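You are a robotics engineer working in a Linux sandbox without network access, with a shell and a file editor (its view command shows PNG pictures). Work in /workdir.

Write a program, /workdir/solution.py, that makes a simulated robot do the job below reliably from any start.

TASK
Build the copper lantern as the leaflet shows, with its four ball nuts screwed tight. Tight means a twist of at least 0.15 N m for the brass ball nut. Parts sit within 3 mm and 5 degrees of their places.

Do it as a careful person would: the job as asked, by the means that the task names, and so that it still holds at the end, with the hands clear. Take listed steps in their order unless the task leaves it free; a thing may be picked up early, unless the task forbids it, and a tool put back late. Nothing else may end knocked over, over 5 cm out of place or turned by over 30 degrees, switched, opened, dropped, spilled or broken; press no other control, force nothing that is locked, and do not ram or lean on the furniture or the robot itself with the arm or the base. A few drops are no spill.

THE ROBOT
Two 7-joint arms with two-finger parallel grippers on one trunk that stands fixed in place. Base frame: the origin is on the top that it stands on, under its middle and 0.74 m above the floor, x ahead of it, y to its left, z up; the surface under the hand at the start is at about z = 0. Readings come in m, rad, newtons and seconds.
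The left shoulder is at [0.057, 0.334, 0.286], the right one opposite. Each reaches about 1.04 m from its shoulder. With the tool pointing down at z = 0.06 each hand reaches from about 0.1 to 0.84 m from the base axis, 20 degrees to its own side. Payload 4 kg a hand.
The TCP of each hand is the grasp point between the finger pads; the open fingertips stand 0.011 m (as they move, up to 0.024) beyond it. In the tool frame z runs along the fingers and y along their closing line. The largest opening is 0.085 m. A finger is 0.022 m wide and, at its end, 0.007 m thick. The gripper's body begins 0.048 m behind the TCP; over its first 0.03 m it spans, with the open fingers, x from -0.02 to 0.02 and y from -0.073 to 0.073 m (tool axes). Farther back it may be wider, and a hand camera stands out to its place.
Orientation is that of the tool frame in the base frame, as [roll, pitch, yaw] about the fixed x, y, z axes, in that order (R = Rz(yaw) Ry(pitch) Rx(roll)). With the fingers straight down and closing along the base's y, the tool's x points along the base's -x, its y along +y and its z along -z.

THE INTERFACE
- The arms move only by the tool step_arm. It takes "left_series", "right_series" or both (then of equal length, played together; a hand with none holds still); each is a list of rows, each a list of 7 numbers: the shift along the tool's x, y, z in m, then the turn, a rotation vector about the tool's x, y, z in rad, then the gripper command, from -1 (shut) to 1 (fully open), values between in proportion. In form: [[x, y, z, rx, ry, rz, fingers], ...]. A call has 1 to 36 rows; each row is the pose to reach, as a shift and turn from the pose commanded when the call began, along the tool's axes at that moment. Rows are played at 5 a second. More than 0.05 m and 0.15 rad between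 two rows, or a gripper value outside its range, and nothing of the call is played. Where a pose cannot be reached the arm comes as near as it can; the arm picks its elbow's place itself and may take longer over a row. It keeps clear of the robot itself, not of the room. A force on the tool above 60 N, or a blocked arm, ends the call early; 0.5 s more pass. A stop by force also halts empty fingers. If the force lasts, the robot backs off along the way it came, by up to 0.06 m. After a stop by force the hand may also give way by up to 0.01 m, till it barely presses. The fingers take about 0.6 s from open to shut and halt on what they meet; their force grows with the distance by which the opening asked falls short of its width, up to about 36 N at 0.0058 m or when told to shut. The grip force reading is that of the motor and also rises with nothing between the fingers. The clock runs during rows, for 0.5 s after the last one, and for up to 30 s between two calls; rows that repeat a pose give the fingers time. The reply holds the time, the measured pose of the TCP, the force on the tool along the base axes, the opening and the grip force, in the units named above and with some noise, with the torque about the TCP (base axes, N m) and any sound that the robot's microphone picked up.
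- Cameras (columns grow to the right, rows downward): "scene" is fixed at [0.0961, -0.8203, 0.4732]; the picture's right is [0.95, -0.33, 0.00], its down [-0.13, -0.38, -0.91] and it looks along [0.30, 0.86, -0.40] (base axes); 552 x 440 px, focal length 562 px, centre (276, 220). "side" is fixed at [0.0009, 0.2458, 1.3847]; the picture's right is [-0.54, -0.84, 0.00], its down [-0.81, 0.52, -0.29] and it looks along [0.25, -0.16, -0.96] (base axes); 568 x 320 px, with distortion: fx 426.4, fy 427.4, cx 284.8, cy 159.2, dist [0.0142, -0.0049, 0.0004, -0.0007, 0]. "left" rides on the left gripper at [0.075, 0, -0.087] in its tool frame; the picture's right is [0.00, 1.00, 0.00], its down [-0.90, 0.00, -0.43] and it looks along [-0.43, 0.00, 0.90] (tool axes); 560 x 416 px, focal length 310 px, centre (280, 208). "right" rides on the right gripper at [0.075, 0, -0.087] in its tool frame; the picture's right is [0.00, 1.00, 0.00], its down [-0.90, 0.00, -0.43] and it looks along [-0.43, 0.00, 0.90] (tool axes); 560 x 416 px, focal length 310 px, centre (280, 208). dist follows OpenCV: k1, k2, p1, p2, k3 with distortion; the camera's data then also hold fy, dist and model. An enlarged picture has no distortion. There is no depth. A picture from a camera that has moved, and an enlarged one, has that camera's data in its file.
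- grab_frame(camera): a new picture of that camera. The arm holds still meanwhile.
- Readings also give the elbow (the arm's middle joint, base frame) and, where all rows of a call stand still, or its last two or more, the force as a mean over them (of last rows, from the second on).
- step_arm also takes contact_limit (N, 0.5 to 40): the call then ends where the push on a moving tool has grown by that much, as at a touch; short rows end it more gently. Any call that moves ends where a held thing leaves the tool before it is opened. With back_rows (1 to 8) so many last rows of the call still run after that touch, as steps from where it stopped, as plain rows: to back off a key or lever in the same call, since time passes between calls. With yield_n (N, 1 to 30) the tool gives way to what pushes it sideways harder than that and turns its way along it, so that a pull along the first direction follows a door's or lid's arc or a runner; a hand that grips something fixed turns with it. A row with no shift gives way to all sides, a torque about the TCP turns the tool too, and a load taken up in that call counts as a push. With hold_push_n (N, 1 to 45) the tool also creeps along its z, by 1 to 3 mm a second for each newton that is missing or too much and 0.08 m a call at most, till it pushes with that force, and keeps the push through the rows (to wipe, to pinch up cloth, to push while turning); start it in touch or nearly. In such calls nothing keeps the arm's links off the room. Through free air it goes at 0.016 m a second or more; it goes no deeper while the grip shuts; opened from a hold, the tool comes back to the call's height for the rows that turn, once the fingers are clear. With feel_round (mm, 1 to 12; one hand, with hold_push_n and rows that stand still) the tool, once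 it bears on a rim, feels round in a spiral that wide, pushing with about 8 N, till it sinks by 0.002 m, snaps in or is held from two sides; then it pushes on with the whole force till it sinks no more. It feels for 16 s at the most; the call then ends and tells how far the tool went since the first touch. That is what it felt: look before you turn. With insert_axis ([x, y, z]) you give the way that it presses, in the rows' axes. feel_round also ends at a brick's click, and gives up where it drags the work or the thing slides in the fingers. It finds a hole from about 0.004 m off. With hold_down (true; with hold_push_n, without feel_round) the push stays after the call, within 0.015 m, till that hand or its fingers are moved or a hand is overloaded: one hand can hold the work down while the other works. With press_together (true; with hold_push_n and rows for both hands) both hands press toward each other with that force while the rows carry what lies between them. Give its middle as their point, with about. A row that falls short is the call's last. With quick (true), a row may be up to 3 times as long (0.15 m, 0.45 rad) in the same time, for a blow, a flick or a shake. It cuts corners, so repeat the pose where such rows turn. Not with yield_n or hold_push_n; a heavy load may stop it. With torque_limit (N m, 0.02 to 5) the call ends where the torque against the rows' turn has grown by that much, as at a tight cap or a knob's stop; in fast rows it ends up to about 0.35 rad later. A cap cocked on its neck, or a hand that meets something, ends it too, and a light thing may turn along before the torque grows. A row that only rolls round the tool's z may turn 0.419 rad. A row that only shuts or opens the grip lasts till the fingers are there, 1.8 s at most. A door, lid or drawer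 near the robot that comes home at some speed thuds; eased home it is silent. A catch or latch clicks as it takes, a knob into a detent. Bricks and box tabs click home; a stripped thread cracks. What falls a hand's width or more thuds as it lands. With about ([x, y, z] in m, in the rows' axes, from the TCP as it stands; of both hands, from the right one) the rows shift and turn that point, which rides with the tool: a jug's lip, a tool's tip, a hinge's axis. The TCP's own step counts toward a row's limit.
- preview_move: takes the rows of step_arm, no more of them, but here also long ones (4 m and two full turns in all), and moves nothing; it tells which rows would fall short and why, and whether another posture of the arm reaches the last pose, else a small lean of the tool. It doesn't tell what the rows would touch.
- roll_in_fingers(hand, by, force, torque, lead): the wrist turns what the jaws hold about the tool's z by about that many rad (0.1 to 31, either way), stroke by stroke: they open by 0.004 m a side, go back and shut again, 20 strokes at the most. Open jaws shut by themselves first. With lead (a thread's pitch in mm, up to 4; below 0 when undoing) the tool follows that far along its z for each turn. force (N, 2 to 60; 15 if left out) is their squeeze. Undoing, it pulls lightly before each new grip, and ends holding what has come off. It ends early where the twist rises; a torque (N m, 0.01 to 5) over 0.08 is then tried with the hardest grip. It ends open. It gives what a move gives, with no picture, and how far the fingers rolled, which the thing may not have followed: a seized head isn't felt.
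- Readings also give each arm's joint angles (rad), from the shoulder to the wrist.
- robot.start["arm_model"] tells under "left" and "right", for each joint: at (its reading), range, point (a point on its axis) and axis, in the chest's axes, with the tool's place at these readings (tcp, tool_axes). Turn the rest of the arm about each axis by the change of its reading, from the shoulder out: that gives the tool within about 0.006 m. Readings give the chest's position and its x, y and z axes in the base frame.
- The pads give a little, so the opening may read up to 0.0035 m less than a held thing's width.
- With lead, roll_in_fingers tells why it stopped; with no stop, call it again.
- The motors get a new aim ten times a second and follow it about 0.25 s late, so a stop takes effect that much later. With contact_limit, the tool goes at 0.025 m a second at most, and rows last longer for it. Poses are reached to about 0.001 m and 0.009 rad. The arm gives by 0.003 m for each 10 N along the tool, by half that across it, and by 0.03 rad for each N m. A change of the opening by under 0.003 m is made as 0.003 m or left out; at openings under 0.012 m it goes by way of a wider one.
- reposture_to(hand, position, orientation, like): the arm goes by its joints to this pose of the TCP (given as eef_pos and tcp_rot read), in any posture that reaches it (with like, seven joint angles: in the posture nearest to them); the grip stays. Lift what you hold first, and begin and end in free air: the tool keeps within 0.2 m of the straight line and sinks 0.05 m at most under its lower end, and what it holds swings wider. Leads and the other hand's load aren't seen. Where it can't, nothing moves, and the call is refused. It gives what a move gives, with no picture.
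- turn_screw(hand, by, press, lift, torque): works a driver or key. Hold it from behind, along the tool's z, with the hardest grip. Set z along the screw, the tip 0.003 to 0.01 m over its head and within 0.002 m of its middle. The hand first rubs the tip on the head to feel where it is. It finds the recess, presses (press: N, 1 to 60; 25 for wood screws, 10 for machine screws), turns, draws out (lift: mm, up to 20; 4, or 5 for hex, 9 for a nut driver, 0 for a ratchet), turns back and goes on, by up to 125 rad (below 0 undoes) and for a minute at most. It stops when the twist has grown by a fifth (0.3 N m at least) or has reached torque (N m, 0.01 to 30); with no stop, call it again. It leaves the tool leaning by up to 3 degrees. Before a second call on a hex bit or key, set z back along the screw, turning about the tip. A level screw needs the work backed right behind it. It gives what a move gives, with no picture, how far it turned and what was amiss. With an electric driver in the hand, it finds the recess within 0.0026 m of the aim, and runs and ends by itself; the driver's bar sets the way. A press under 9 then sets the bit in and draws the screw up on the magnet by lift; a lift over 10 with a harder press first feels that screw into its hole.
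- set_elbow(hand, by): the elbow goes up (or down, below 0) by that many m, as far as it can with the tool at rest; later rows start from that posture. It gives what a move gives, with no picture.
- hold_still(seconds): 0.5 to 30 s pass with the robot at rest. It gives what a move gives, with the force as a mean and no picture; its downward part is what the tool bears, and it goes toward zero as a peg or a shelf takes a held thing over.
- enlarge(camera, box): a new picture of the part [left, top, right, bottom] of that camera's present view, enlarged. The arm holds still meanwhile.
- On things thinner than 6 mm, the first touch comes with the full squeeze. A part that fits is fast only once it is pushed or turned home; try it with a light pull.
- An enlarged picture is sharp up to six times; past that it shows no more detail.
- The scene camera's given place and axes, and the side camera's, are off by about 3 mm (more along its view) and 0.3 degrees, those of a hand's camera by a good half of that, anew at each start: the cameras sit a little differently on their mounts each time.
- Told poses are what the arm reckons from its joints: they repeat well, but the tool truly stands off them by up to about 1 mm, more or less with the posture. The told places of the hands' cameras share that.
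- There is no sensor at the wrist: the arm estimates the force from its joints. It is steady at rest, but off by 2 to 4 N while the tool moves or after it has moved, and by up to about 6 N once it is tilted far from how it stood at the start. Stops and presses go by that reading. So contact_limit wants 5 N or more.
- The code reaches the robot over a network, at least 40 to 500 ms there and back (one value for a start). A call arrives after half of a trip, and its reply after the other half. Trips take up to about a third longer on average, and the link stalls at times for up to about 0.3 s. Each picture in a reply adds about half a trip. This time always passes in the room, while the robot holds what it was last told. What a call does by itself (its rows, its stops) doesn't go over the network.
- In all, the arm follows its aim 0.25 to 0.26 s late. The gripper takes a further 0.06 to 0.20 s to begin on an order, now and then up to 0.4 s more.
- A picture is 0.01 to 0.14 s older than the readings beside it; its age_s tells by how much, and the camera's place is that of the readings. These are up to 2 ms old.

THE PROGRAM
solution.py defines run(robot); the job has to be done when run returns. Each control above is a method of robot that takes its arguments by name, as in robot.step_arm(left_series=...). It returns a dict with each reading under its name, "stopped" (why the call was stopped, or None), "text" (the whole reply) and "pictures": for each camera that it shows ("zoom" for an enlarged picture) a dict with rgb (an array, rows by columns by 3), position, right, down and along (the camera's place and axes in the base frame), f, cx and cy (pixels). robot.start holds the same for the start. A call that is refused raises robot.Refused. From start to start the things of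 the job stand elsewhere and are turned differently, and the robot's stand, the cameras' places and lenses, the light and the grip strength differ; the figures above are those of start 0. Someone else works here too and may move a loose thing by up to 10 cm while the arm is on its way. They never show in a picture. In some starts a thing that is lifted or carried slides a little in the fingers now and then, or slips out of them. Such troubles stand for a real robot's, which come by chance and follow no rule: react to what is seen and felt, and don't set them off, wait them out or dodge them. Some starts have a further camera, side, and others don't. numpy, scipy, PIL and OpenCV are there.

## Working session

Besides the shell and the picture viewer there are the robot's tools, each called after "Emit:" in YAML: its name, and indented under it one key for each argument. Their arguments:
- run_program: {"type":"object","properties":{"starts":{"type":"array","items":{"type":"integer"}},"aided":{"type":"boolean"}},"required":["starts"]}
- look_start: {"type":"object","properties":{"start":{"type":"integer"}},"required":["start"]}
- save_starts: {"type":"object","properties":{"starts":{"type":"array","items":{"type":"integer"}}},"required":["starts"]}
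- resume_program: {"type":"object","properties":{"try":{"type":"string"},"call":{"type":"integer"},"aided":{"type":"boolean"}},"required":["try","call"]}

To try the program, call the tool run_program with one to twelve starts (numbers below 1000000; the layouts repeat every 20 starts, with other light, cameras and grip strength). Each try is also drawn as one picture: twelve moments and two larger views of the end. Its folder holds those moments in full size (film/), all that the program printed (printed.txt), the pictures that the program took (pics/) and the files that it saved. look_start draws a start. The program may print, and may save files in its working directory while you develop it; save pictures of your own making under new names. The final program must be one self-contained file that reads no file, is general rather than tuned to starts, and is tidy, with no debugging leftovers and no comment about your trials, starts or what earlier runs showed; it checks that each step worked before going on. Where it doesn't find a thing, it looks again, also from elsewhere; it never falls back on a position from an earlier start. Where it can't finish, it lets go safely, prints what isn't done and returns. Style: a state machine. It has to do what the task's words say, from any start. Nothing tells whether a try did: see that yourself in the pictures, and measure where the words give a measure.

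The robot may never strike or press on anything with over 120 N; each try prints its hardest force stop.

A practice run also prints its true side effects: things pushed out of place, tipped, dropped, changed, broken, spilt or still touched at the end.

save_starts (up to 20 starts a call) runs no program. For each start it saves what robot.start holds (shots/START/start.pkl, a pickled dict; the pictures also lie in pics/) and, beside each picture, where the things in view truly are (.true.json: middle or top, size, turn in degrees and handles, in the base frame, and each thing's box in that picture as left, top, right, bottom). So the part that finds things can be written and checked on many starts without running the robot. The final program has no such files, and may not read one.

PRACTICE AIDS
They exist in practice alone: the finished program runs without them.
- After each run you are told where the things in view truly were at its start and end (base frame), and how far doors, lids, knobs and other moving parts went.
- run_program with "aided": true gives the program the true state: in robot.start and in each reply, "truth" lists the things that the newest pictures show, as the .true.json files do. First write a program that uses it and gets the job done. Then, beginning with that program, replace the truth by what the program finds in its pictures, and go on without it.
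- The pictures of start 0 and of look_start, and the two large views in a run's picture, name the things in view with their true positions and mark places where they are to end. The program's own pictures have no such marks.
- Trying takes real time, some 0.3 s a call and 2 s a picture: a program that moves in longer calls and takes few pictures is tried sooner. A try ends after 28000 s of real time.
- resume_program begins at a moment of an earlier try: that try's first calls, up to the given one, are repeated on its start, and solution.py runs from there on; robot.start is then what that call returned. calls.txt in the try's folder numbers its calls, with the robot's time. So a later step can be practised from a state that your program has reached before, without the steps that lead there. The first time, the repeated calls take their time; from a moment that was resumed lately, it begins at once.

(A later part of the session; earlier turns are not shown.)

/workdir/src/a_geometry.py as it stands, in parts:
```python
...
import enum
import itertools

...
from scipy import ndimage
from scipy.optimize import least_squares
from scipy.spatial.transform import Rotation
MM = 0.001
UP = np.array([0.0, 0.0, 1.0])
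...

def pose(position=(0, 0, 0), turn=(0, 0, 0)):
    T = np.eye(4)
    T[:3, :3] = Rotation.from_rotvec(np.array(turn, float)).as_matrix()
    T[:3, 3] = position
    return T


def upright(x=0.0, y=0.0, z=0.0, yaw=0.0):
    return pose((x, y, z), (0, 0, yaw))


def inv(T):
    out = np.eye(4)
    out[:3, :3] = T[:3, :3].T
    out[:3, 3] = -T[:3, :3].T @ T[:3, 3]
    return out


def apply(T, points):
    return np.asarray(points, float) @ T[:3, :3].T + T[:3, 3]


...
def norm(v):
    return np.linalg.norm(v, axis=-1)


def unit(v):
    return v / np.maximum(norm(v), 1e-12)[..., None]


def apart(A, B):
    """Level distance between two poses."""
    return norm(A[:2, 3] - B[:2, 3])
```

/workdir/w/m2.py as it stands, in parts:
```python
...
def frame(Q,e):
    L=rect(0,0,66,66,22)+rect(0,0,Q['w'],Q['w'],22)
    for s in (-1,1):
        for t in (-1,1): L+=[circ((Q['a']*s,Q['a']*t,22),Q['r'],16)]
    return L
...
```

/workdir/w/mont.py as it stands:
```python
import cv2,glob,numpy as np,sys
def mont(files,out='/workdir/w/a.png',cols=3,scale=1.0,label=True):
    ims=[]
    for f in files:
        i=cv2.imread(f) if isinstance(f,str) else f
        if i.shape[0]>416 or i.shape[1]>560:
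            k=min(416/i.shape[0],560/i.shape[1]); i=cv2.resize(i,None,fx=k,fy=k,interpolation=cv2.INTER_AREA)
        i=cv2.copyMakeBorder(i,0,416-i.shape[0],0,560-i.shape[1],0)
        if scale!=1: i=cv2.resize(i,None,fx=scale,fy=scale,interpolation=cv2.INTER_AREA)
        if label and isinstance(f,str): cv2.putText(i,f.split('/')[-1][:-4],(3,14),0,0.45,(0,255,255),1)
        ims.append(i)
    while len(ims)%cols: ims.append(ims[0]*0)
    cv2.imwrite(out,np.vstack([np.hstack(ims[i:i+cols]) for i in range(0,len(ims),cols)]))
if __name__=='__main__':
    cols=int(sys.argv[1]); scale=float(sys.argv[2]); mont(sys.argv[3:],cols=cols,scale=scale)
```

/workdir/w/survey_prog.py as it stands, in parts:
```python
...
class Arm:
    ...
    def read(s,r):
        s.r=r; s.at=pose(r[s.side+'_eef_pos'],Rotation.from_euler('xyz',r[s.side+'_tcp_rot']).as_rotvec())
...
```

View /workdir/w/a.png

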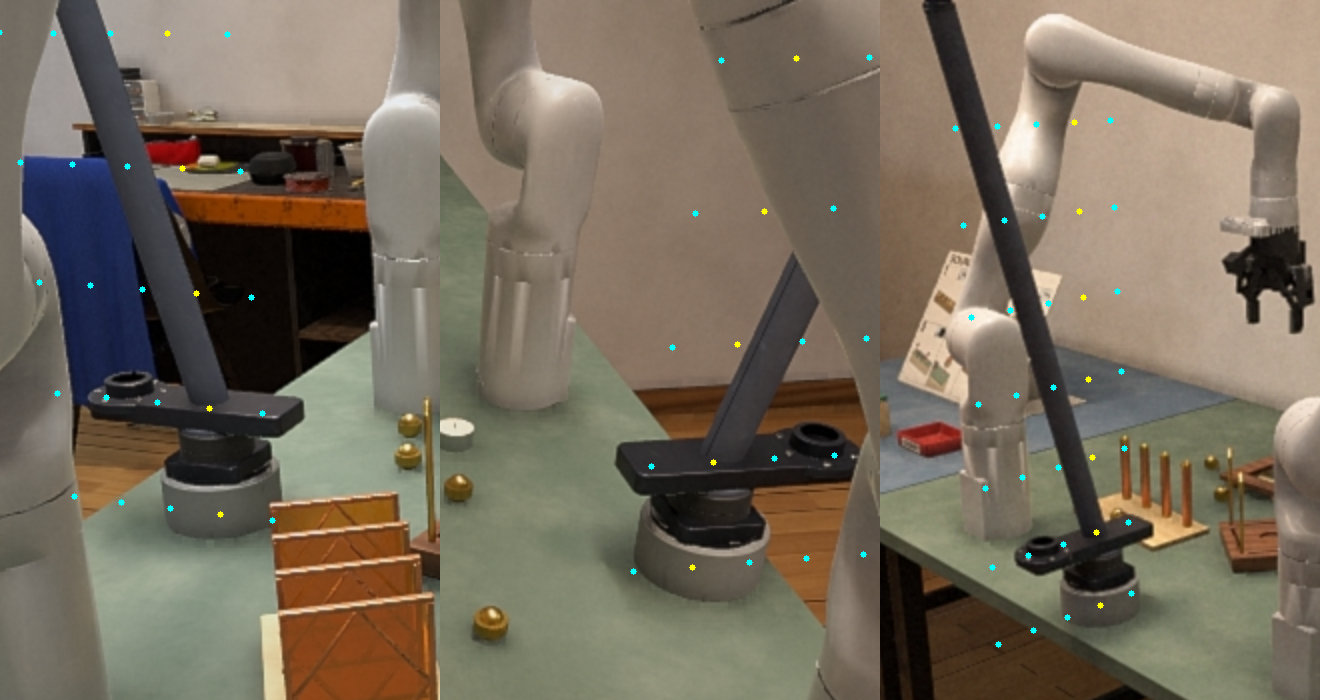

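```bash
cd /workdir; sed -i 's/^from scipy.optimize import least_squares/from scipy.optimize import least_squares\nfrom scipy.spatial import ConvexHull/' src/a_geometry.py
cat > src/b_models.py <<'E'

# ---------------------------------------------------------------- models (drawn in mm)

class Solid:
    """A convex body, for clearances and for what hides what."""

    def __init__(self, corners):
        self.corners = np.array(corners, float) * MM
        hull = ConvexHull(self.corners)
        planes = np.unique(hull.equations.round(6), axis=0)
        self.normals, self.offsets = planes[:, :3], planes[:, 3]
        self.triangles = self.corners[hull.simplices]

    def gap(self, points):
        """Distance of points from the body (never too large), below 0 inside."""
        return (points @ self.normals.T + self.offsets).max(axis=-1)

    def hides(self, eye, points, grown):
        """Which points the body, grown by a margin, hides from the eye."""
        start = self.normals @ eye + self.offsets - grown
        slope = (points - eye) @ self.normals.T
        cross = -start / np.where(np.abs(slope) < 1e-9, 1e-9, slope)
        enter = np.where(slope < -1e-9, cross, 0).max(axis=1)
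        leave = np.where(slope < -1e-9, 1, cross).min(axis=1)
        return enter < np.minimum(leave, 1)

    def skin(self, spacing):
        points = []
        for a, b, c in self.triangles:
            n = int(max(norm(b - a), norm(c - a), norm(c - b)) / spacing) + 1
            i, j = np.triu_indices(n + 1)
            points.append(a + np.outer(i / n, b - a) + np.outer((j - i) / n, c - a))
        points = np.vstack(points)
        return points[np.unique((points / spacing).round(), axis=0, return_index=True)[1]]


def block(half_x, half_y, low, high, at=(0, 0)):
    return Solid([(at[0] + x, at[1] + y, z)
                  for x in (-half_x, half_x) for y in (-half_y, half_y) for z in (low, high)])


def drum(radius, low, high, at=(0, 0), top_at=None):
    angles = np.arange(16) * np.pi / 8
    return Solid([(x + radius * np.cos(a), y + radius * np.sin(a), z)
                  for a in angles for z, (x, y) in ((low, at), (high, top_at or at))])


# An edge is a row per sample: point, tangent and, for the outline of a round body, its radius.

def line(a, b, count, radius=0.0):
    a, b = np.array(a, float), np.array(b, float)
    points = a + np.outer((np.arange(count) + 0.5) / count, b - a)
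    return np.c_[points * MM, np.tile(unit(b - a), (count, 1)), np.full(count, radius * MM)]


def ring(radius, z, count, at=(0, 0)):
    a = (np.arange(count) + 0.5) * 2 * np.pi / count
    points = np.c_[at[0] + radius * np.cos(a), at[1] + radius * np.sin(a), np.full(count, z)]
    return np.c_[points * MM, -np.sin(a), np.cos(a), np.zeros((count, 2))]


def rectangle(half_x, half_y, z, counts, at=(0, 0)):
    x, y = at
    return np.vstack(
        [line((x - half_x, y + s * half_y, z), (x + half_x, y + s * half_y, z), counts[0]) for s in (-1, 1)]
        + [line((x + s * half_x, y - half_y, z), (x + s * half_x, y + half_y, z), counts[1]) for s in (-1, 1)])


def tube(radius, low, high, count, at=(0, 0)):
    return np.vstack([line((*at, low), (*at, high), count, s * radius) for s in (-1, 1)])


def dome(radius, z, count):
    edge = ring(0, z, count)
    edge[:, 6] = radius * MM
    return edge


def round_spots(radius, z, count=4):
    return ring(radius, z, count)[:, :3]


class Shape:
    """Outline, bodies and colour of one kind of thing. Its origin is the middle of its foot.

    `bold` edges show from afar and `fine` ones only from near by. `period` is the turn about z
    after which it looks the same (0 if round). `spots` are points that show its `colour`.
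    """

    def __init__(self, name, bold, fine, solids, period=0.0, colour=None, spots=None, heights=(0,)):
        self.name, self.solids, self.period = name, solids, period
        self.bold, self.edges = np.vstack(bold), np.vstack(bold + fine)
        self.colour, self.spots = colour, spots
        self.heights = [h * MM for h in heights]
        self.corners = np.vstack([s.corners for s in solids])
        self.radius = norm(self.corners[:, :2]).max()
        self.height = self.corners[:, 2].max()
        self.middle = UP * self.height / 2


RODS = [(52, 52), (-52, 52), (-52, -52), (52, -52)]
ROD_TIPS = [edge for at in RODS for edge in (ring(2, 145, 12, at), tube(3, 135.5, 143, 5, at))]

BASE = Shape(
    "lantern base",
    [rectangle(68, 68, 25, (10, 10)), ring(19.5, 25, 12)]
    + [rectangle(43.1, 3.5, 25, (6, 1), (0, s)) for s in (-52, 52)]
    + [rectangle(3.5, 43.1, 25, (1, 6), (s, 0)) for s in (-52, 52)],
    [rectangle(68, 68, 25, (16, 16)), rectangle(68, 68, 0, (8, 8)), ring(19.5, 25, 28)]
    + [rectangle(43.1, 3.5, 25, (8, 2), (0, s)) for s in (-52, 52)]
    + [rectangle(3.5, 43.1, 25, (2, 8), (s, 0)) for s in (-52, 52)]
    + [tube(2.8, 32, 132, 12, at) for at in RODS] + ROD_TIPS,
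    [block(68, 68, 0, 25)] + [drum(3, 25, 145, at) for at in RODS],
    np.pi / 2, "walnut", np.vstack([round_spots(26, 25), round_spots(42, 25, 6)]))

HOLDER = Shape(
    "candle holder",
    [ring(23.6, 36, 32)],
    [ring(23.6, 36, 28), ring(21.25, 36, 48), ring(23.6, 25, 40), ring(18.3, 6, 40), ring(18.3, 0, 40)],
    [drum(23.6, 25, 36), drum(18.3, 0, 6), drum(6, 6, 25)],
    0, "copper", round_spots(15, 33, 6))

TEA_LIGHT = Shape(
    "tea light",
    [ring(19, 19, 32)], [ring(19, 19, 48), ring(19, 0, 40), tube(19, 3, 16, 4)], [drum(19, 0, 19)],
    0, "white", round_spots(12, 19, 6))

POST = Shape(
    "post",
    [ring(7.5, 100, 12), ring(4, 100, 8), tube(7.2, 10, 90, 6)],
    [ring(7.5, 100, 32), ring(4.1, 100, 20), tube(7.2, 6, 94, 20), ring(7.5, 0, 40)],
    [drum(7.4, 0, 100)],
    0, "metal", np.array([(0, 0, z * MM) for z in (30, 50, 70, 85)]), heights=(10,))

PANE = Shape(
    "pane",
    [rectangle(41.9, 2.3, 110, (10, 1))]
    + [line((x, y, 20), (x, y, 106), 3) for x in (-41.9, 41.9) for y in (-2.3, 2.3)],
    [rectangle(41.9, 2.3, 110, (14, 6)), rectangle(41.9, 2.3, 0, (4, 6))]
    + [line((x, y, 3), (x, y, 107), 14) for x in (-41.9, 41.9) for y in (-2.3, 2.3)],
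    [block(41.9, 2.3, 0, 110)],
    np.pi, "metal", np.array([(0, 0, z * MM) for z in (40, 60, 80, 100)]), heights=(6,))

FRAME = Shape(
    "top frame",
    [rectangle(66, 66, 10, (10, 10)), rectangle(37.1, 37.1, 10, (6, 6))] + [ring(4.5, 10, 4, at) for at in RODS],
    [rectangle(66, 66, 10, (22, 22)), rectangle(37.1, 37.1, 10, (14, 14)), rectangle(66, 66, 0, (10, 10))]
    + [ring(4.9, 10, 12, at) for at in RODS],
    [block(66, 15, 0, 10, (0, s)) for s in (-51, 51)] + [block(15, 66, 0, 10, (s, 0)) for s in (-51, 51)],
    np.pi / 2, "walnut", round_spots(58, 10, 8), heights=(12,))

NUT = Shape(
    "ball nut",
    [ring(12.8, 14, 24)], [ring(12.8, 14, 56), ring(12.8, 0, 48), tube(12.9, 2, 12, 4), dome(9, 14, 32)],
    [drum(12.7, 0, 14), drum(6.3, 14, 20.3)],
    0, "brass", np.vstack([round_spots(5, 20, 3), round_spots(9.5, 14, 5)]), heights=(0, 10))

ROOF = Shape(
    "roof",
    [rectangle(39, 39, 6.5, (8, 8)), ring(6, 73, 6)]
    + [line((x, y, 7), (x / 5, y / 5, 46), 3) for x in (-39, 39) for y in (-39, 39)],
    [rectangle(39, 39, 6.5, (18, 18)), ring(6, 73, 24), tube(9, 57, 69, 6)],
    [Solid([(x, y, z) for x in (-39, 39) for y in (-39, 39) for z in (4, 6.5)] + [(0, 0, 55)]),
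     drum(9, 55, 71), drum(6, 71, 73)],
    np.pi / 2, "copper", round_spots(30, 18, 8))

POST_RACK = Shape("post rack", [rectangle(52, 104.5, 10, (10, 18))], [], [block(52, 104.5, 0, 10)], np.pi)
PANE_RACK = Shape("pane rack", [rectangle(55, 100, 19, (10, 18))], [], [block(55, 100, 0, 19)], np.pi)

# The robot's own stand: two arm pedestals with their shoulders, and the camera mast.
STAND = ([drum(49, 0, 220, (60, y)) for y in (-330, 330)] + [drum(62, 220, 340, (60, y)) for y in (-330, 330)]
         + [drum(59, 0, 85), block(98, 34, 83, 108, (-17, 0)), drum(23, 100, 800, (2, 0), (-180, 0))])


def fingertip_reach(opening):
    """How far the fingertips stand beyond the TCP; the fingers swing forward as they shut."""
    return np.sqrt(0.057 ** 2 - (opening / 2 - 0.006) ** 2) - 0.033


def finger_solids(opening):
    half, tip = opening / 2 / MM, fingertip_reach(opening) / MM
    elbow = 63 + 10 * half / 42.5
    pad = [(half, tip), (half + 7.5, tip), (half + 14, tip - 7), (half + 14, tip - 38), (half, tip - 38)]
    link = [(half, tip - 37), (half + 20, tip - 35), (half + 31, tip - 44), (elbow, -62), (elbow, -86), (4, -86)]
    return [Solid([(x, side * y, z) for x in (-width, width) for y, z in outline])
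            for side in (-1, 1) for width, outline in ((11, pad), (20, link))]


HAND_BODY = [block(20, 42, -100, -48), drum(39, -180, -96), block(12, 16, -121, -79, (-43, 0)),
             block(18, 14, -119, -79, (83, 0)), block(17, 7, -128, -97, (52, 0)),
             block(25, 47, -168, -135, (59, 0)), drum(47, -360, -180)]


@functools.cache
def hand_skin(opening_mm):
    """Points all over the hand and wrist, in the tool frame."""
    return np.vstack([s.skin(0.005) for s in finger_solids(opening_mm * MM)]
                     + [s.skin(0.009) for s in HAND_BODY[:-1]] + [HAND_BODY[-1].skin(0.02)])

E
sed -i 's/^import itertools/import functools\nimport itertools/' src/a_geometry.py
cat > src/c_vision.py <<'E'

# ---------------------------------------------------------------- vision

PICTURE = np.array([560, 416])
FOCAL = 310.0
CAMERA = pose((0.075, 0, -0.087), (0, -0.4445, 0)) @ pose(turn=(0, 0, np.pi / 2))   # in the tool frame


class Lens:
    """What has been learnt about one hand camera: its mounting error and its colour cast."""

    def __init__(self):
        self.error = np.eye(4)
        self.table_colours = []


class View:
    """One picture of a hand camera, with the hand's pose and opening at that moment."""

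    def __init__(self, picture, lens, tool, opening):
        self.lens, self.tool, self.rgb = lens, tool, picture["rgb"]
        axes = np.column_stack([picture[k] for k in ("right", "down", "along")])
        self.told = pose(picture["position"], Rotation.from_matrix(axes).as_rotvec())
        self.f, self.centre = picture["f"], np.array([picture["cx"], picture["cy"]]) - 0.5
        self.size = np.array(self.rgb.shape[1::-1])
        self.smooth = cv2.GaussianBlur(self.rgb.astype(np.float32), (0, 0), 0.8)
        self.fields = {}
        self.clear = np.zeros(self.rgb.shape[:2], np.uint8)
        self.clear[3:-3, 3:-3] = 1
        for solid in finger_solids(opening):
            corners = apply(inv(CAMERA), solid.corners)
            corners = corners[:, None] + np.array([(1, 1, 0), (1, -1, 0), (-1, 1, 0), (-1, -1, 0)]) * 2 * MM
            outline = cv2.convexHull(self.pixels(corners).reshape(-1, 2).astype(np.int32))
            cv2.fillConvexPoly(self.clear, outline, 0)

    @property
    def camera(self):
        return self.told @ self.lens.error

    def pixels(self, seen):
        """Pixels of points that are given in the camera's frame."""
        return seen[..., :2] / np.maximum(seen[..., 2:], 0.01) * self.f + self.centre

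    def project(self, points):
        return self.pixels(apply(inv(self.camera), points))

    def scale(self, point):
        """Pixels per metre at a point."""
        return self.f / max(apply(inv(self.camera), point)[2], 0.03)

    def sample(self, layer, pixels):
        index = np.clip((pixels + 0.5).astype(np.int32), 0, self.size - 1)
        return layer[index[..., 1], index[..., 0]]

    def shows(self, pixels):
        return self.sample(self.clear, pixels) > 0

    @functools.cached_property
    def tints(self):
        """Red, blue and lightness of each pixel, against the table's own."""
        red, green, blue = np.log(self.smooth + 4).transpose(2, 0, 1)
        tints = np.dstack([red - green, blue - green, green])
        greenish = (tints[..., 0] < 0.03) & (tints[..., 1] < 0) & (green > 4) & (self.clear > 0)
        if greenish.mean() > 0.2:
            self.lens.table_colours.append(np.median(tints[greenish], axis=0))
        if not self.lens.table_colours:
            return tints - np.median(tints[self.clear > 0], axis=0)
        return tints - np.median(self.lens.table_colours, axis=0)

    def colour(self, name):
        if name not in self.fields:
            red, blue, light = self.tints.transpose(2, 0, 1)
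            glint = (light > 0.4) & (red > 0.05)
            self.fields[name] = {
                "table": (np.abs(red) < 0.08) & (np.abs(blue) < 0.09) & (light > -1.2) & (light < 0.45),
                "white": (light > 0.3) & (red < 0.2) & (blue > -0.07),
                "walnut": (red > 0.2) & (blue > -0.3) & (light < 0.4),
                "copper": (red > 0.3) | glint,
                "brass": (blue < -0.25) & (red < 0.5) | glint,
                "metal": (red > 0.3) | (blue < -0.3) | glint}[name]
        return self.fields[name]

    def edge_field(self, blur):
        """Edge direction as a complex number of twice its angle, spread over `blur` pixels."""
        blur = round(max(blur, 0.7) * 2) / 2
        if blur not in self.fields:
            dx, dy = (cv2.Sobel(self.smooth, cv2.CV_32F, *d, scale=1 / 8) for d in ((1, 0), (0, 1)))
            power = (dx * dx + dy * dy).sum(axis=2)
            field = np.dstack([(dx * dx - dy * dy).sum(axis=2), 2 * (dx * dy).sum(axis=2)]) / (power + 30)[..., None]
            field = cv2.GaussianBlur(field, (0, 0), blur) * self.clear[..., None] * np.hypot(1, blur / 1.5)
            self.fields[blur] = field[..., 0] + 1j * field[..., 1]
        return self.fields[blur]

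    def trace(self, edges, poses):
        """Pixels, unit normals and camera-frame points of model edges, for a stack of poses."""
        seen = inv(self.camera) @ poses
        points = edges[:, :3] @ seen[:, :3, :3].transpose(0, 2, 1) + seen[:, None, :3, 3]
        tangents = edges[:, 3:6] @ seen[:, :3, :3].transpose(0, 2, 1)
        rounded = edges[:, 6] != 0
        if rounded.any():
            centre, axis, radius = points[:, rounded], tangents[:, rounded], edges[rounded, 6:]
            across = centre - axis * (centre * axis).sum(axis=-1, keepdims=True)
            sine = np.minimum(np.abs(radius) / np.maximum(norm(across), 1e-6)[..., None], 1)
            points[:, rounded] += (radius * np.sqrt(1 - sine ** 2) * unit(np.cross(axis, centre))
                                   - np.abs(radius) * sine * unit(across))
        along = unit(tangents[..., :2] * points[..., 2:] - points[..., :2] * tangents[..., 2:])
        return self.pixels(points), along[..., ::-1] * (1, -1), points

    def unhidden(self, points, bodies):
        """Which camera-frame points show; bodies are (solids, pose, margin)."""
        shown = self.shows(self.pixels(points))
        for solids, T, margin in bodies:
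            to_body = inv(T) @ self.camera
            for solid in solids:
                shown[shown] = ~solid.hides(to_body[:3, 3], apply(to_body, points[shown]), margin)
        return shown

    def nearest_edges(self, pixels, normals, reach):
        """Distance in pixels along each normal to the likeliest edge, and whether there is one."""
        steps = np.arange(-np.ceil(reach) - 1.5, np.ceil(reach) + 1.6, 0.5)
        profile = 0
        for aside in (-1.5, 0, 1.5):
            at = (pixels + normals[:, ::-1] * (aside, -aside))[:, None] + normals[:, None] * steps[:, None]
            profile += cv2.remap(self.smooth, at.astype(np.float32), None, cv2.INTER_CUBIC,
                                 borderMode=cv2.BORDER_REPLICATE) / 3
        slope = norm(profile[:, 2:] - profile[:, :-2])
        before, here, after, steps = slope[:, :-2], slope[:, 1:-1], slope[:, 2:], steps[2:-2]
        merit = ((here > before) & (here >= after) & (here > 2.5)) * np.sqrt(here) * np.exp(-(steps / reach) ** 2 * 1.5)
        best = np.arange(len(pixels)), merit.argmax(axis=1)
        bend = np.minimum(before[best] - 2 * here[best] + after[best], -1e-6)
        return steps[best[1]] + 0.25 * (before[best] - after[best]) / bend, merit[best] > 0


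class Match:
    """A fitted pose, the share of its visible edges that the pictures confirm, and their number."""

    def __init__(self, T, share, count):
        self.T, self.share, self.count = T, share, count


def own_body(shape, T):
    return shape.solids, T, -0.4 * MM


def visible_edges(view, shape, edges, T, others):
    return edges[view.unhidden(view.trace(edges, T[None])[2][0], [own_body(shape, T)] + others)]


def edge_scores(view, edges, poses, blur):
    """How well a picture's edges bear out each pose, and the share of the edges that is in view."""
    field = view.edge_field(blur * view.scale(poses[len(poses) // 2, :3, 3]))
    scores, shares = [], []
    for part in np.array_split(poses, len(poses) * len(edges) // 200000 + 1):
        pixels, normals, _ = view.trace(edges, part)
        shown = view.shows(pixels).mean(axis=1)
        agree = (view.sample(field, pixels) * (normals[..., 0] - 1j * normals[..., 1]) ** 2).real
        scores.append(agree.mean(axis=1) / np.maximum(shown, 0.6))
        shares.append(shown)
    return np.concatenate(scores), np.concatenate(shares)


def moved_about(pivot, moves, T):
    """T after each move (shift and turn, in the axes of the pivot)."""
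    steps = np.tile(np.eye(4), (len(moves), 1, 1))
    steps[:, :3, :3] = Rotation.from_rotvec(moves[:, 3:]).as_matrix()
    steps[:, :3, 3] = moves[:, :3]
    return pivot @ steps @ (inv(pivot) @ T)


def fit(shape, start, views, doubt, others=(), pivot=None, first=None, reach=2 * MM, edges=None):
    """Pulls the model's edges onto the pictures' edges.

    `start` is the expected pose and `doubt` its uncertainty (three shifts, three turns) about
    `pivot`. The search begins at the move `first` from there and looks `reach` far.
    """
    pivot = pose(start[:3, 3]) if pivot is None else pivot
    edges = shape.edges if edges is None else edges
    move = np.zeros(6) if first is None else np.array(first, float)
    probes, doubt = np.vstack([np.zeros(6), np.eye(6) * 1e-5]), np.array(doubt, float)
    for turn, width in enumerate((reach, reach * 0.7, reach * 0.4, 0.6 * MM, 0.5 * MM, 0.5 * MM)):
        T = moved_about(pivot, move[None], start)[0]
        if turn in (0, 3):
            shown = [(view, visible_edges(view, shape, edges, T, list(others))) for view in views]
            shown = [(view, rows) for view, rows in shown if len(rows) > 5]
            if not shown:
                return Match(T, 0.0, 0)
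        slopes, misses, noise, spread, found = [], [], [], [], []
        for view, rows in shown:
            pixels, normals, points = view.trace(rows, moved_about(pivot, move + probes, start))
            scale = view.f / np.maximum(points[0, :, 2], 0.03)
            miss, hit = view.nearest_edges(pixels[0], normals[0], max(width * np.median(scale), 2.0))
            slopes.append(((pixels[1:] - pixels[0]) * normals[0]).sum(axis=2).T / 1e-5)
            misses.append(miss)
            found.append(hit)
            noise.append(0.3 + 0.1 * MM * scale)
            spread.append(np.maximum(0.4 * width * scale, noise[-1]))
        slopes, misses, noise, spread, found = map(np.concatenate, (slopes, misses, noise, spread, found))
        step = np.zeros(6)
        for _ in range(4):
            weights = found / (1 + ((misses - slopes @ step) / spread) ** 2) / noise ** 2 * min(1, 40 / len(misses))
            step = np.linalg.solve((slopes.T * weights) @ slopes + np.diag(doubt ** -2.0),
                                   (slopes.T * weights) @ misses - move / doubt ** 2)
        move += step
    confirmed = found & (np.abs(misses - slopes @ step) < 2.2 * noise)
    return Match(moved_about(pivot, move[None], start)[0], confirmed.mean(), len(confirmed))


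def peaks(points, scores, spacing, count):
    """Indices of the best scores whose points lie at least `spacing` apart."""
    scores, chosen = scores.copy(), []
    while len(chosen) < count and len(scores) and scores.max() > -np.inf:
        chosen.append(scores.argmax())
        scores[norm(points - points[chosen[-1]]) < spacing] = -np.inf
    return chosen


def locate(shape, start, views, spans, doubt, others=(), pivot=None, step=1.0 * MM, edges=None):
    """Searches a grid of moves within `spans` of a pose, and fits the most promising ones."""
    pivot = pose(start[:3, 3]) if pivot is None else pivot
    edges = shape.edges if edges is None else edges
    lever = norm(apply(start, edges[:, :3]) - pivot[:3, 3]).max()
    steps = np.array([step] * 3 + [1.5 * step / lever] * 3)
    counts = np.round(np.array(spans) / steps).astype(int)
    grid = np.stack(np.meshgrid(*(np.arange(-n, n + 1) for n in counts)), axis=-1).reshape(-1, 6)
    poses, scores = moved_about(pivot, grid * steps, start), np.zeros(len(grid))
    for view in views:
        rows = visible_edges(view, shape, edges, start, list(others))
        if len(rows) > 5:
            scores += edge_scores(view, rows[::len(rows) // 120 + 1], poses, 0.6 * step)[0] * len(rows)
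    matches = [fit(shape, start, views, doubt, others, pivot, grid[k] * steps, 1.3 * step, edges)
               for k in peaks(grid, scores, 1.9, 4)]
    return max(matches, key=lambda m: m.share * np.sqrt(m.count))


def resting_doubt(shape):
    """Uncertainty of a thing that stands on something level."""
    return [0.02, 0.02, 1.0 * MM, 0.003, 0.003, 0.3 if shape.period else 1e-6]


def best_of(values, shown, needed):
    """Mean of the `needed` best values over the views (rows) that show the place."""
    return np.sort(np.where(shown, values, 0), axis=0)[-needed:].mean(axis=0)


def colour_share(view, shape, T, others=()):
    """Share of the shape's spots that have its colour; None where they don't show."""
    spots = apply(inv(view.camera) @ T, shape.spots)
    shown = view.unhidden(spots, list(others))
    if shown.mean() < 0.5:
        return None
    return view.sample(view.colour(shape.colour), view.pixels(spots[shown])).mean()


def detect(shape, views, cells, others=(), count=1):
    """Looks for upright things of a shape at the given cells of the table; the best come first."""
    needed, proposals = min(2, len(views)), []
    for z in shape.heights:
        places = np.c_[cells, np.full(len(cells), z)]
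        votes = []
        for view in views:
            pixels = view.project(places[:, None] + shape.spots)
            votes.append((view.sample(view.colour(shape.colour), pixels) & view.shows(pixels)).mean(axis=1))
        places = places[best_of(np.array(votes), True, needed) > 0.7]
        if not len(places):
            continue
        yaws = np.arange(0, shape.period, 4.5 * MM / shape.radius) if shape.period else [0]
        poses = np.tile([upright(yaw=a) for a in yaws], (len(places), 1, 1, 1))
        poses[..., :3, 3] = places[:, None]
        scores = np.zeros((len(views), *poses.shape[:2]))
        for k, view in enumerate(views):
            near = view.shows(view.project(places + UP * shape.bold[0, 2]))
            if near.any():
                scores[k, near] = edge_scores(view, shape.bold, poses[near].reshape(-1, 4, 4), 1.5 * MM)[0].reshape(
                    -1, len(yaws))
        scores = best_of(scores, True, needed)
        proposals += [poses[k, scores[k].argmax()] for k in peaks(places, scores.max(axis=1), 0.012, 2 * count + 5)]
    matches = []
    for T in proposals:
        good = [v for v in views if (colour_share(v, shape, T, others) or 0) > 0.5]
        good = sorted(good, key=lambda v: apart(v.camera, T))[:3]
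        if len(good) >= needed:
            matches.append(fit(shape, T, good, resting_doubt(shape), others, reach=3 * MM))
    places = np.array([m.T[:3, 3] for m in matches])
    return [matches[k] for k in peaks(places, np.array([m.share for m in matches]), 0.02, count + 3)]

E
cat > w/dev.py <<'E'
import sys,pickle,glob,json,time,os
sys.path.insert(0,'/workdir/w')
for _f in sorted(glob.glob('/workdir/src/[a-z]_*.py')): exec(compile(open(_f).read(),_f,'exec'))
from mont import mont
def truth(s):
    th={}
    for f in glob.glob(f'/workdir/shots/{s%20}/pics/*.true.json'):
        for t in json.load(open(f))['things']: th[(t['name'],tuple(t['centre']))]=t
    return list(th.values())
def draw(view,shape,T,others=(),im=None,col=(255,255,0),edges=None):
    im=view.rgb[...,::-1].copy() if im is None else im
    e=visible_edges(view,shape,shape.edges if edges is None else edges,T,list(others))
    if len(e):
        for u in view.trace(e,T[None])[0][0]: cv2.circle(im,tuple(np.round(u*16).astype(int)),12,col,-1,cv2.LINE_AA,4)
    return im
E
cat > w/t_det.py <<'E'
from dev import *
print(np.round(CAMERA,3))
cells=np.mgrid[-.08:.70:.003,-.8:.62:.003].reshape(2,-1).T
for s in (1,3,11,14):
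    V=pickle.load(open(f'/workdir/runs/006_start{s}/survey.pkl','rb')); lens={'left':Lens(),'right':Lens()}
    views=[View(p,lens[side],at,.085) for side,p,at in V]; tr=truth(s); print('==',s)
    for shape,key,n in ((BASE,'base',1),(FRAME,'frame',1),(ROOF,'roof',1),(HOLDER,'holder',1),(TEA_LIGHT,'tea',1),(POST,'post',4),(PANE,'pane',4),(NUT,'nut',4)):
        t=time.time(); M=detect(shape,views,cells,count=n); P=np.array([t['centre'][:2] for t in tr if key in t['name']])
        print('%-7s %.1fs'%(key,time.time()-t),' '.join('%.2f/%d(%.0f)'%(m.share,m.count,1e3*norm(P-m.T[:2,3]).min()) for m in M))
E
cd w; python3 t_det.py
```

```text
[[ 0.    -0.903 -0.43   0.075]
 [ 1.     0.     0.     0.   ]
 [ 0.    -0.43   0.903 -0.087]
 [ 0.     0.     0.     1.   ]]
== 1
base    2.1s 0.80/1118(2) 0.45/1168(24) 0.32/970(747)
frame   1.0s 0.70/856(3) 0.44/743(372) 0.44/817(376) 0.41/628(402)
roof    2.5s 0.88/441(2) 0.48/351(409) 0.43/288(236) 0.40/273(300)
holder  0.6s 0.78/448(2) 0.48/340(513) 0.42/393(321) 0.39/475(302)
tea     0.5s 0.92/329(2) 0.40/289(458) 0.39/307(673) 0.37/268(485)
post    0.6s 0.81/447(2) 0.80/445(3) 0.75/443(3) 0.73/444(2) 0.68/297(776) 0.52/282(314) 0.46/267(631)
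pane    3.4s 0.82/375(1) 0.81/374(1) 0.75/322(2) 0.73/372(2) 0.65/255(252) 0.54/248(253)
nut     1.4s 0.91/266(3) 0.91/265(3) 0.89/400(2) 0.79/416(152) 0.60/266(175) 0.50/397(98) 0.49/388(468)
== 3
base    2.3s 0.88/1138(2) 0.26/1094(767)
frame   1.1s 0.80/715(2) 0.41/746(276) 0.41/749(245) 0.35/712(260)
roof    3.4s 0.86/424(2) 0.53/391(283) 0.50/337(1112) 0.41/302(197)
holder  0.6s 0.67/444(1) 0.46/481(487) 0.39/352(145) 0.38/460(125)
tea     0.5s 0.93/330(1) 0.35/220(213) 0.33/189(394) 0.31/170(236)
post    0.6s 0.83/351(2) 0.78/445(2) 0.75/443(3) 0.74/442(2) 0.48/352(80) 0.46/296(122) 0.46/426(367)
pane    4.1s 0.88/351(2) 0.86/302(2) 0.85/310(2) 0.83/354(2) 0.70/204(47) 0.58/250(68) 0.54/381(41)
nut     1.6s 0.88/265(2) 0.80/266(2) 0.78/402(214) 0.71/403(3) 0.63/224(151) 0.55/262(112) 0.50/345(216)
== 11
base    2.6s 0.82/1268(3) 0.36/883(308) 0.30/1343(342)
frame   1.2s 0.90/852(1) 0.42/811(350) 0.34/848(340)
roof    3.1s 0.77/346(2) 0.57/226(294) 0.50/459(490) 0.49/289(753)
holder  0.6s 0.73/450(3) 0.48/355(440) 0.38/463(406)
tea     0.5s 0.83/329(4) 0.37/222(309) 0.36/329(396) 0.34/200(493)
post    0.7s 0.93/445(2) 0.93/298(1) 0.90/445(2) 0.88/436(2) 0.57/444(819) 0.50/296(659) 0.50/297(262)
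pane    4.3s 0.76/372(2) 0.74/373(3) 0.70/374(3) 0.69/378(3) 0.65/251(556) 0.64/250(531) 0.59/251(591)
nut     1.6s 0.83/400(2) 0.83/348(3) 0.79/400(181) 0.78/406(3) 0.66/398(808) 0.59/396(293) 0.55/355(149)
== 14
base    1.9s 0.85/939(1) 0.40/1062(26) 0.32/959(20)
frame   0.9s 0.84/857(1) 0.45/665(272) 0.38/613(276)
roof    3.2s 0.87/444(0) 0.58/439(446) 0.49/353(433) 0.44/340(177)
holder  0.6s 0.59/347(1) 0.49/456(500) 0.39/353(502) 0.35/347(284)
tea     0.5s 0.95/330(1) 0.31/219(524) 0.30/287(479) 0.26/164(574)
post    0.6s 0.86/366(0) 0.85/444(1) 0.83/437(1) 0.82/349(0) 0.62/208(710) 0.56/296(170) 0.48/446(787)
pane    4.0s 0.84/364(1) 0.84/323(1) 0.83/345(1) 0.83/346(0) 0.60/250(200) 0.45/327(44) 0.41/253(377)
nut     1.4s 0.87/403(0) 0.82/352(1) 0.77/403(1) 0.75/340(201) 0.52/402(141) 0.50/265(209) 0.50/391(553)
```

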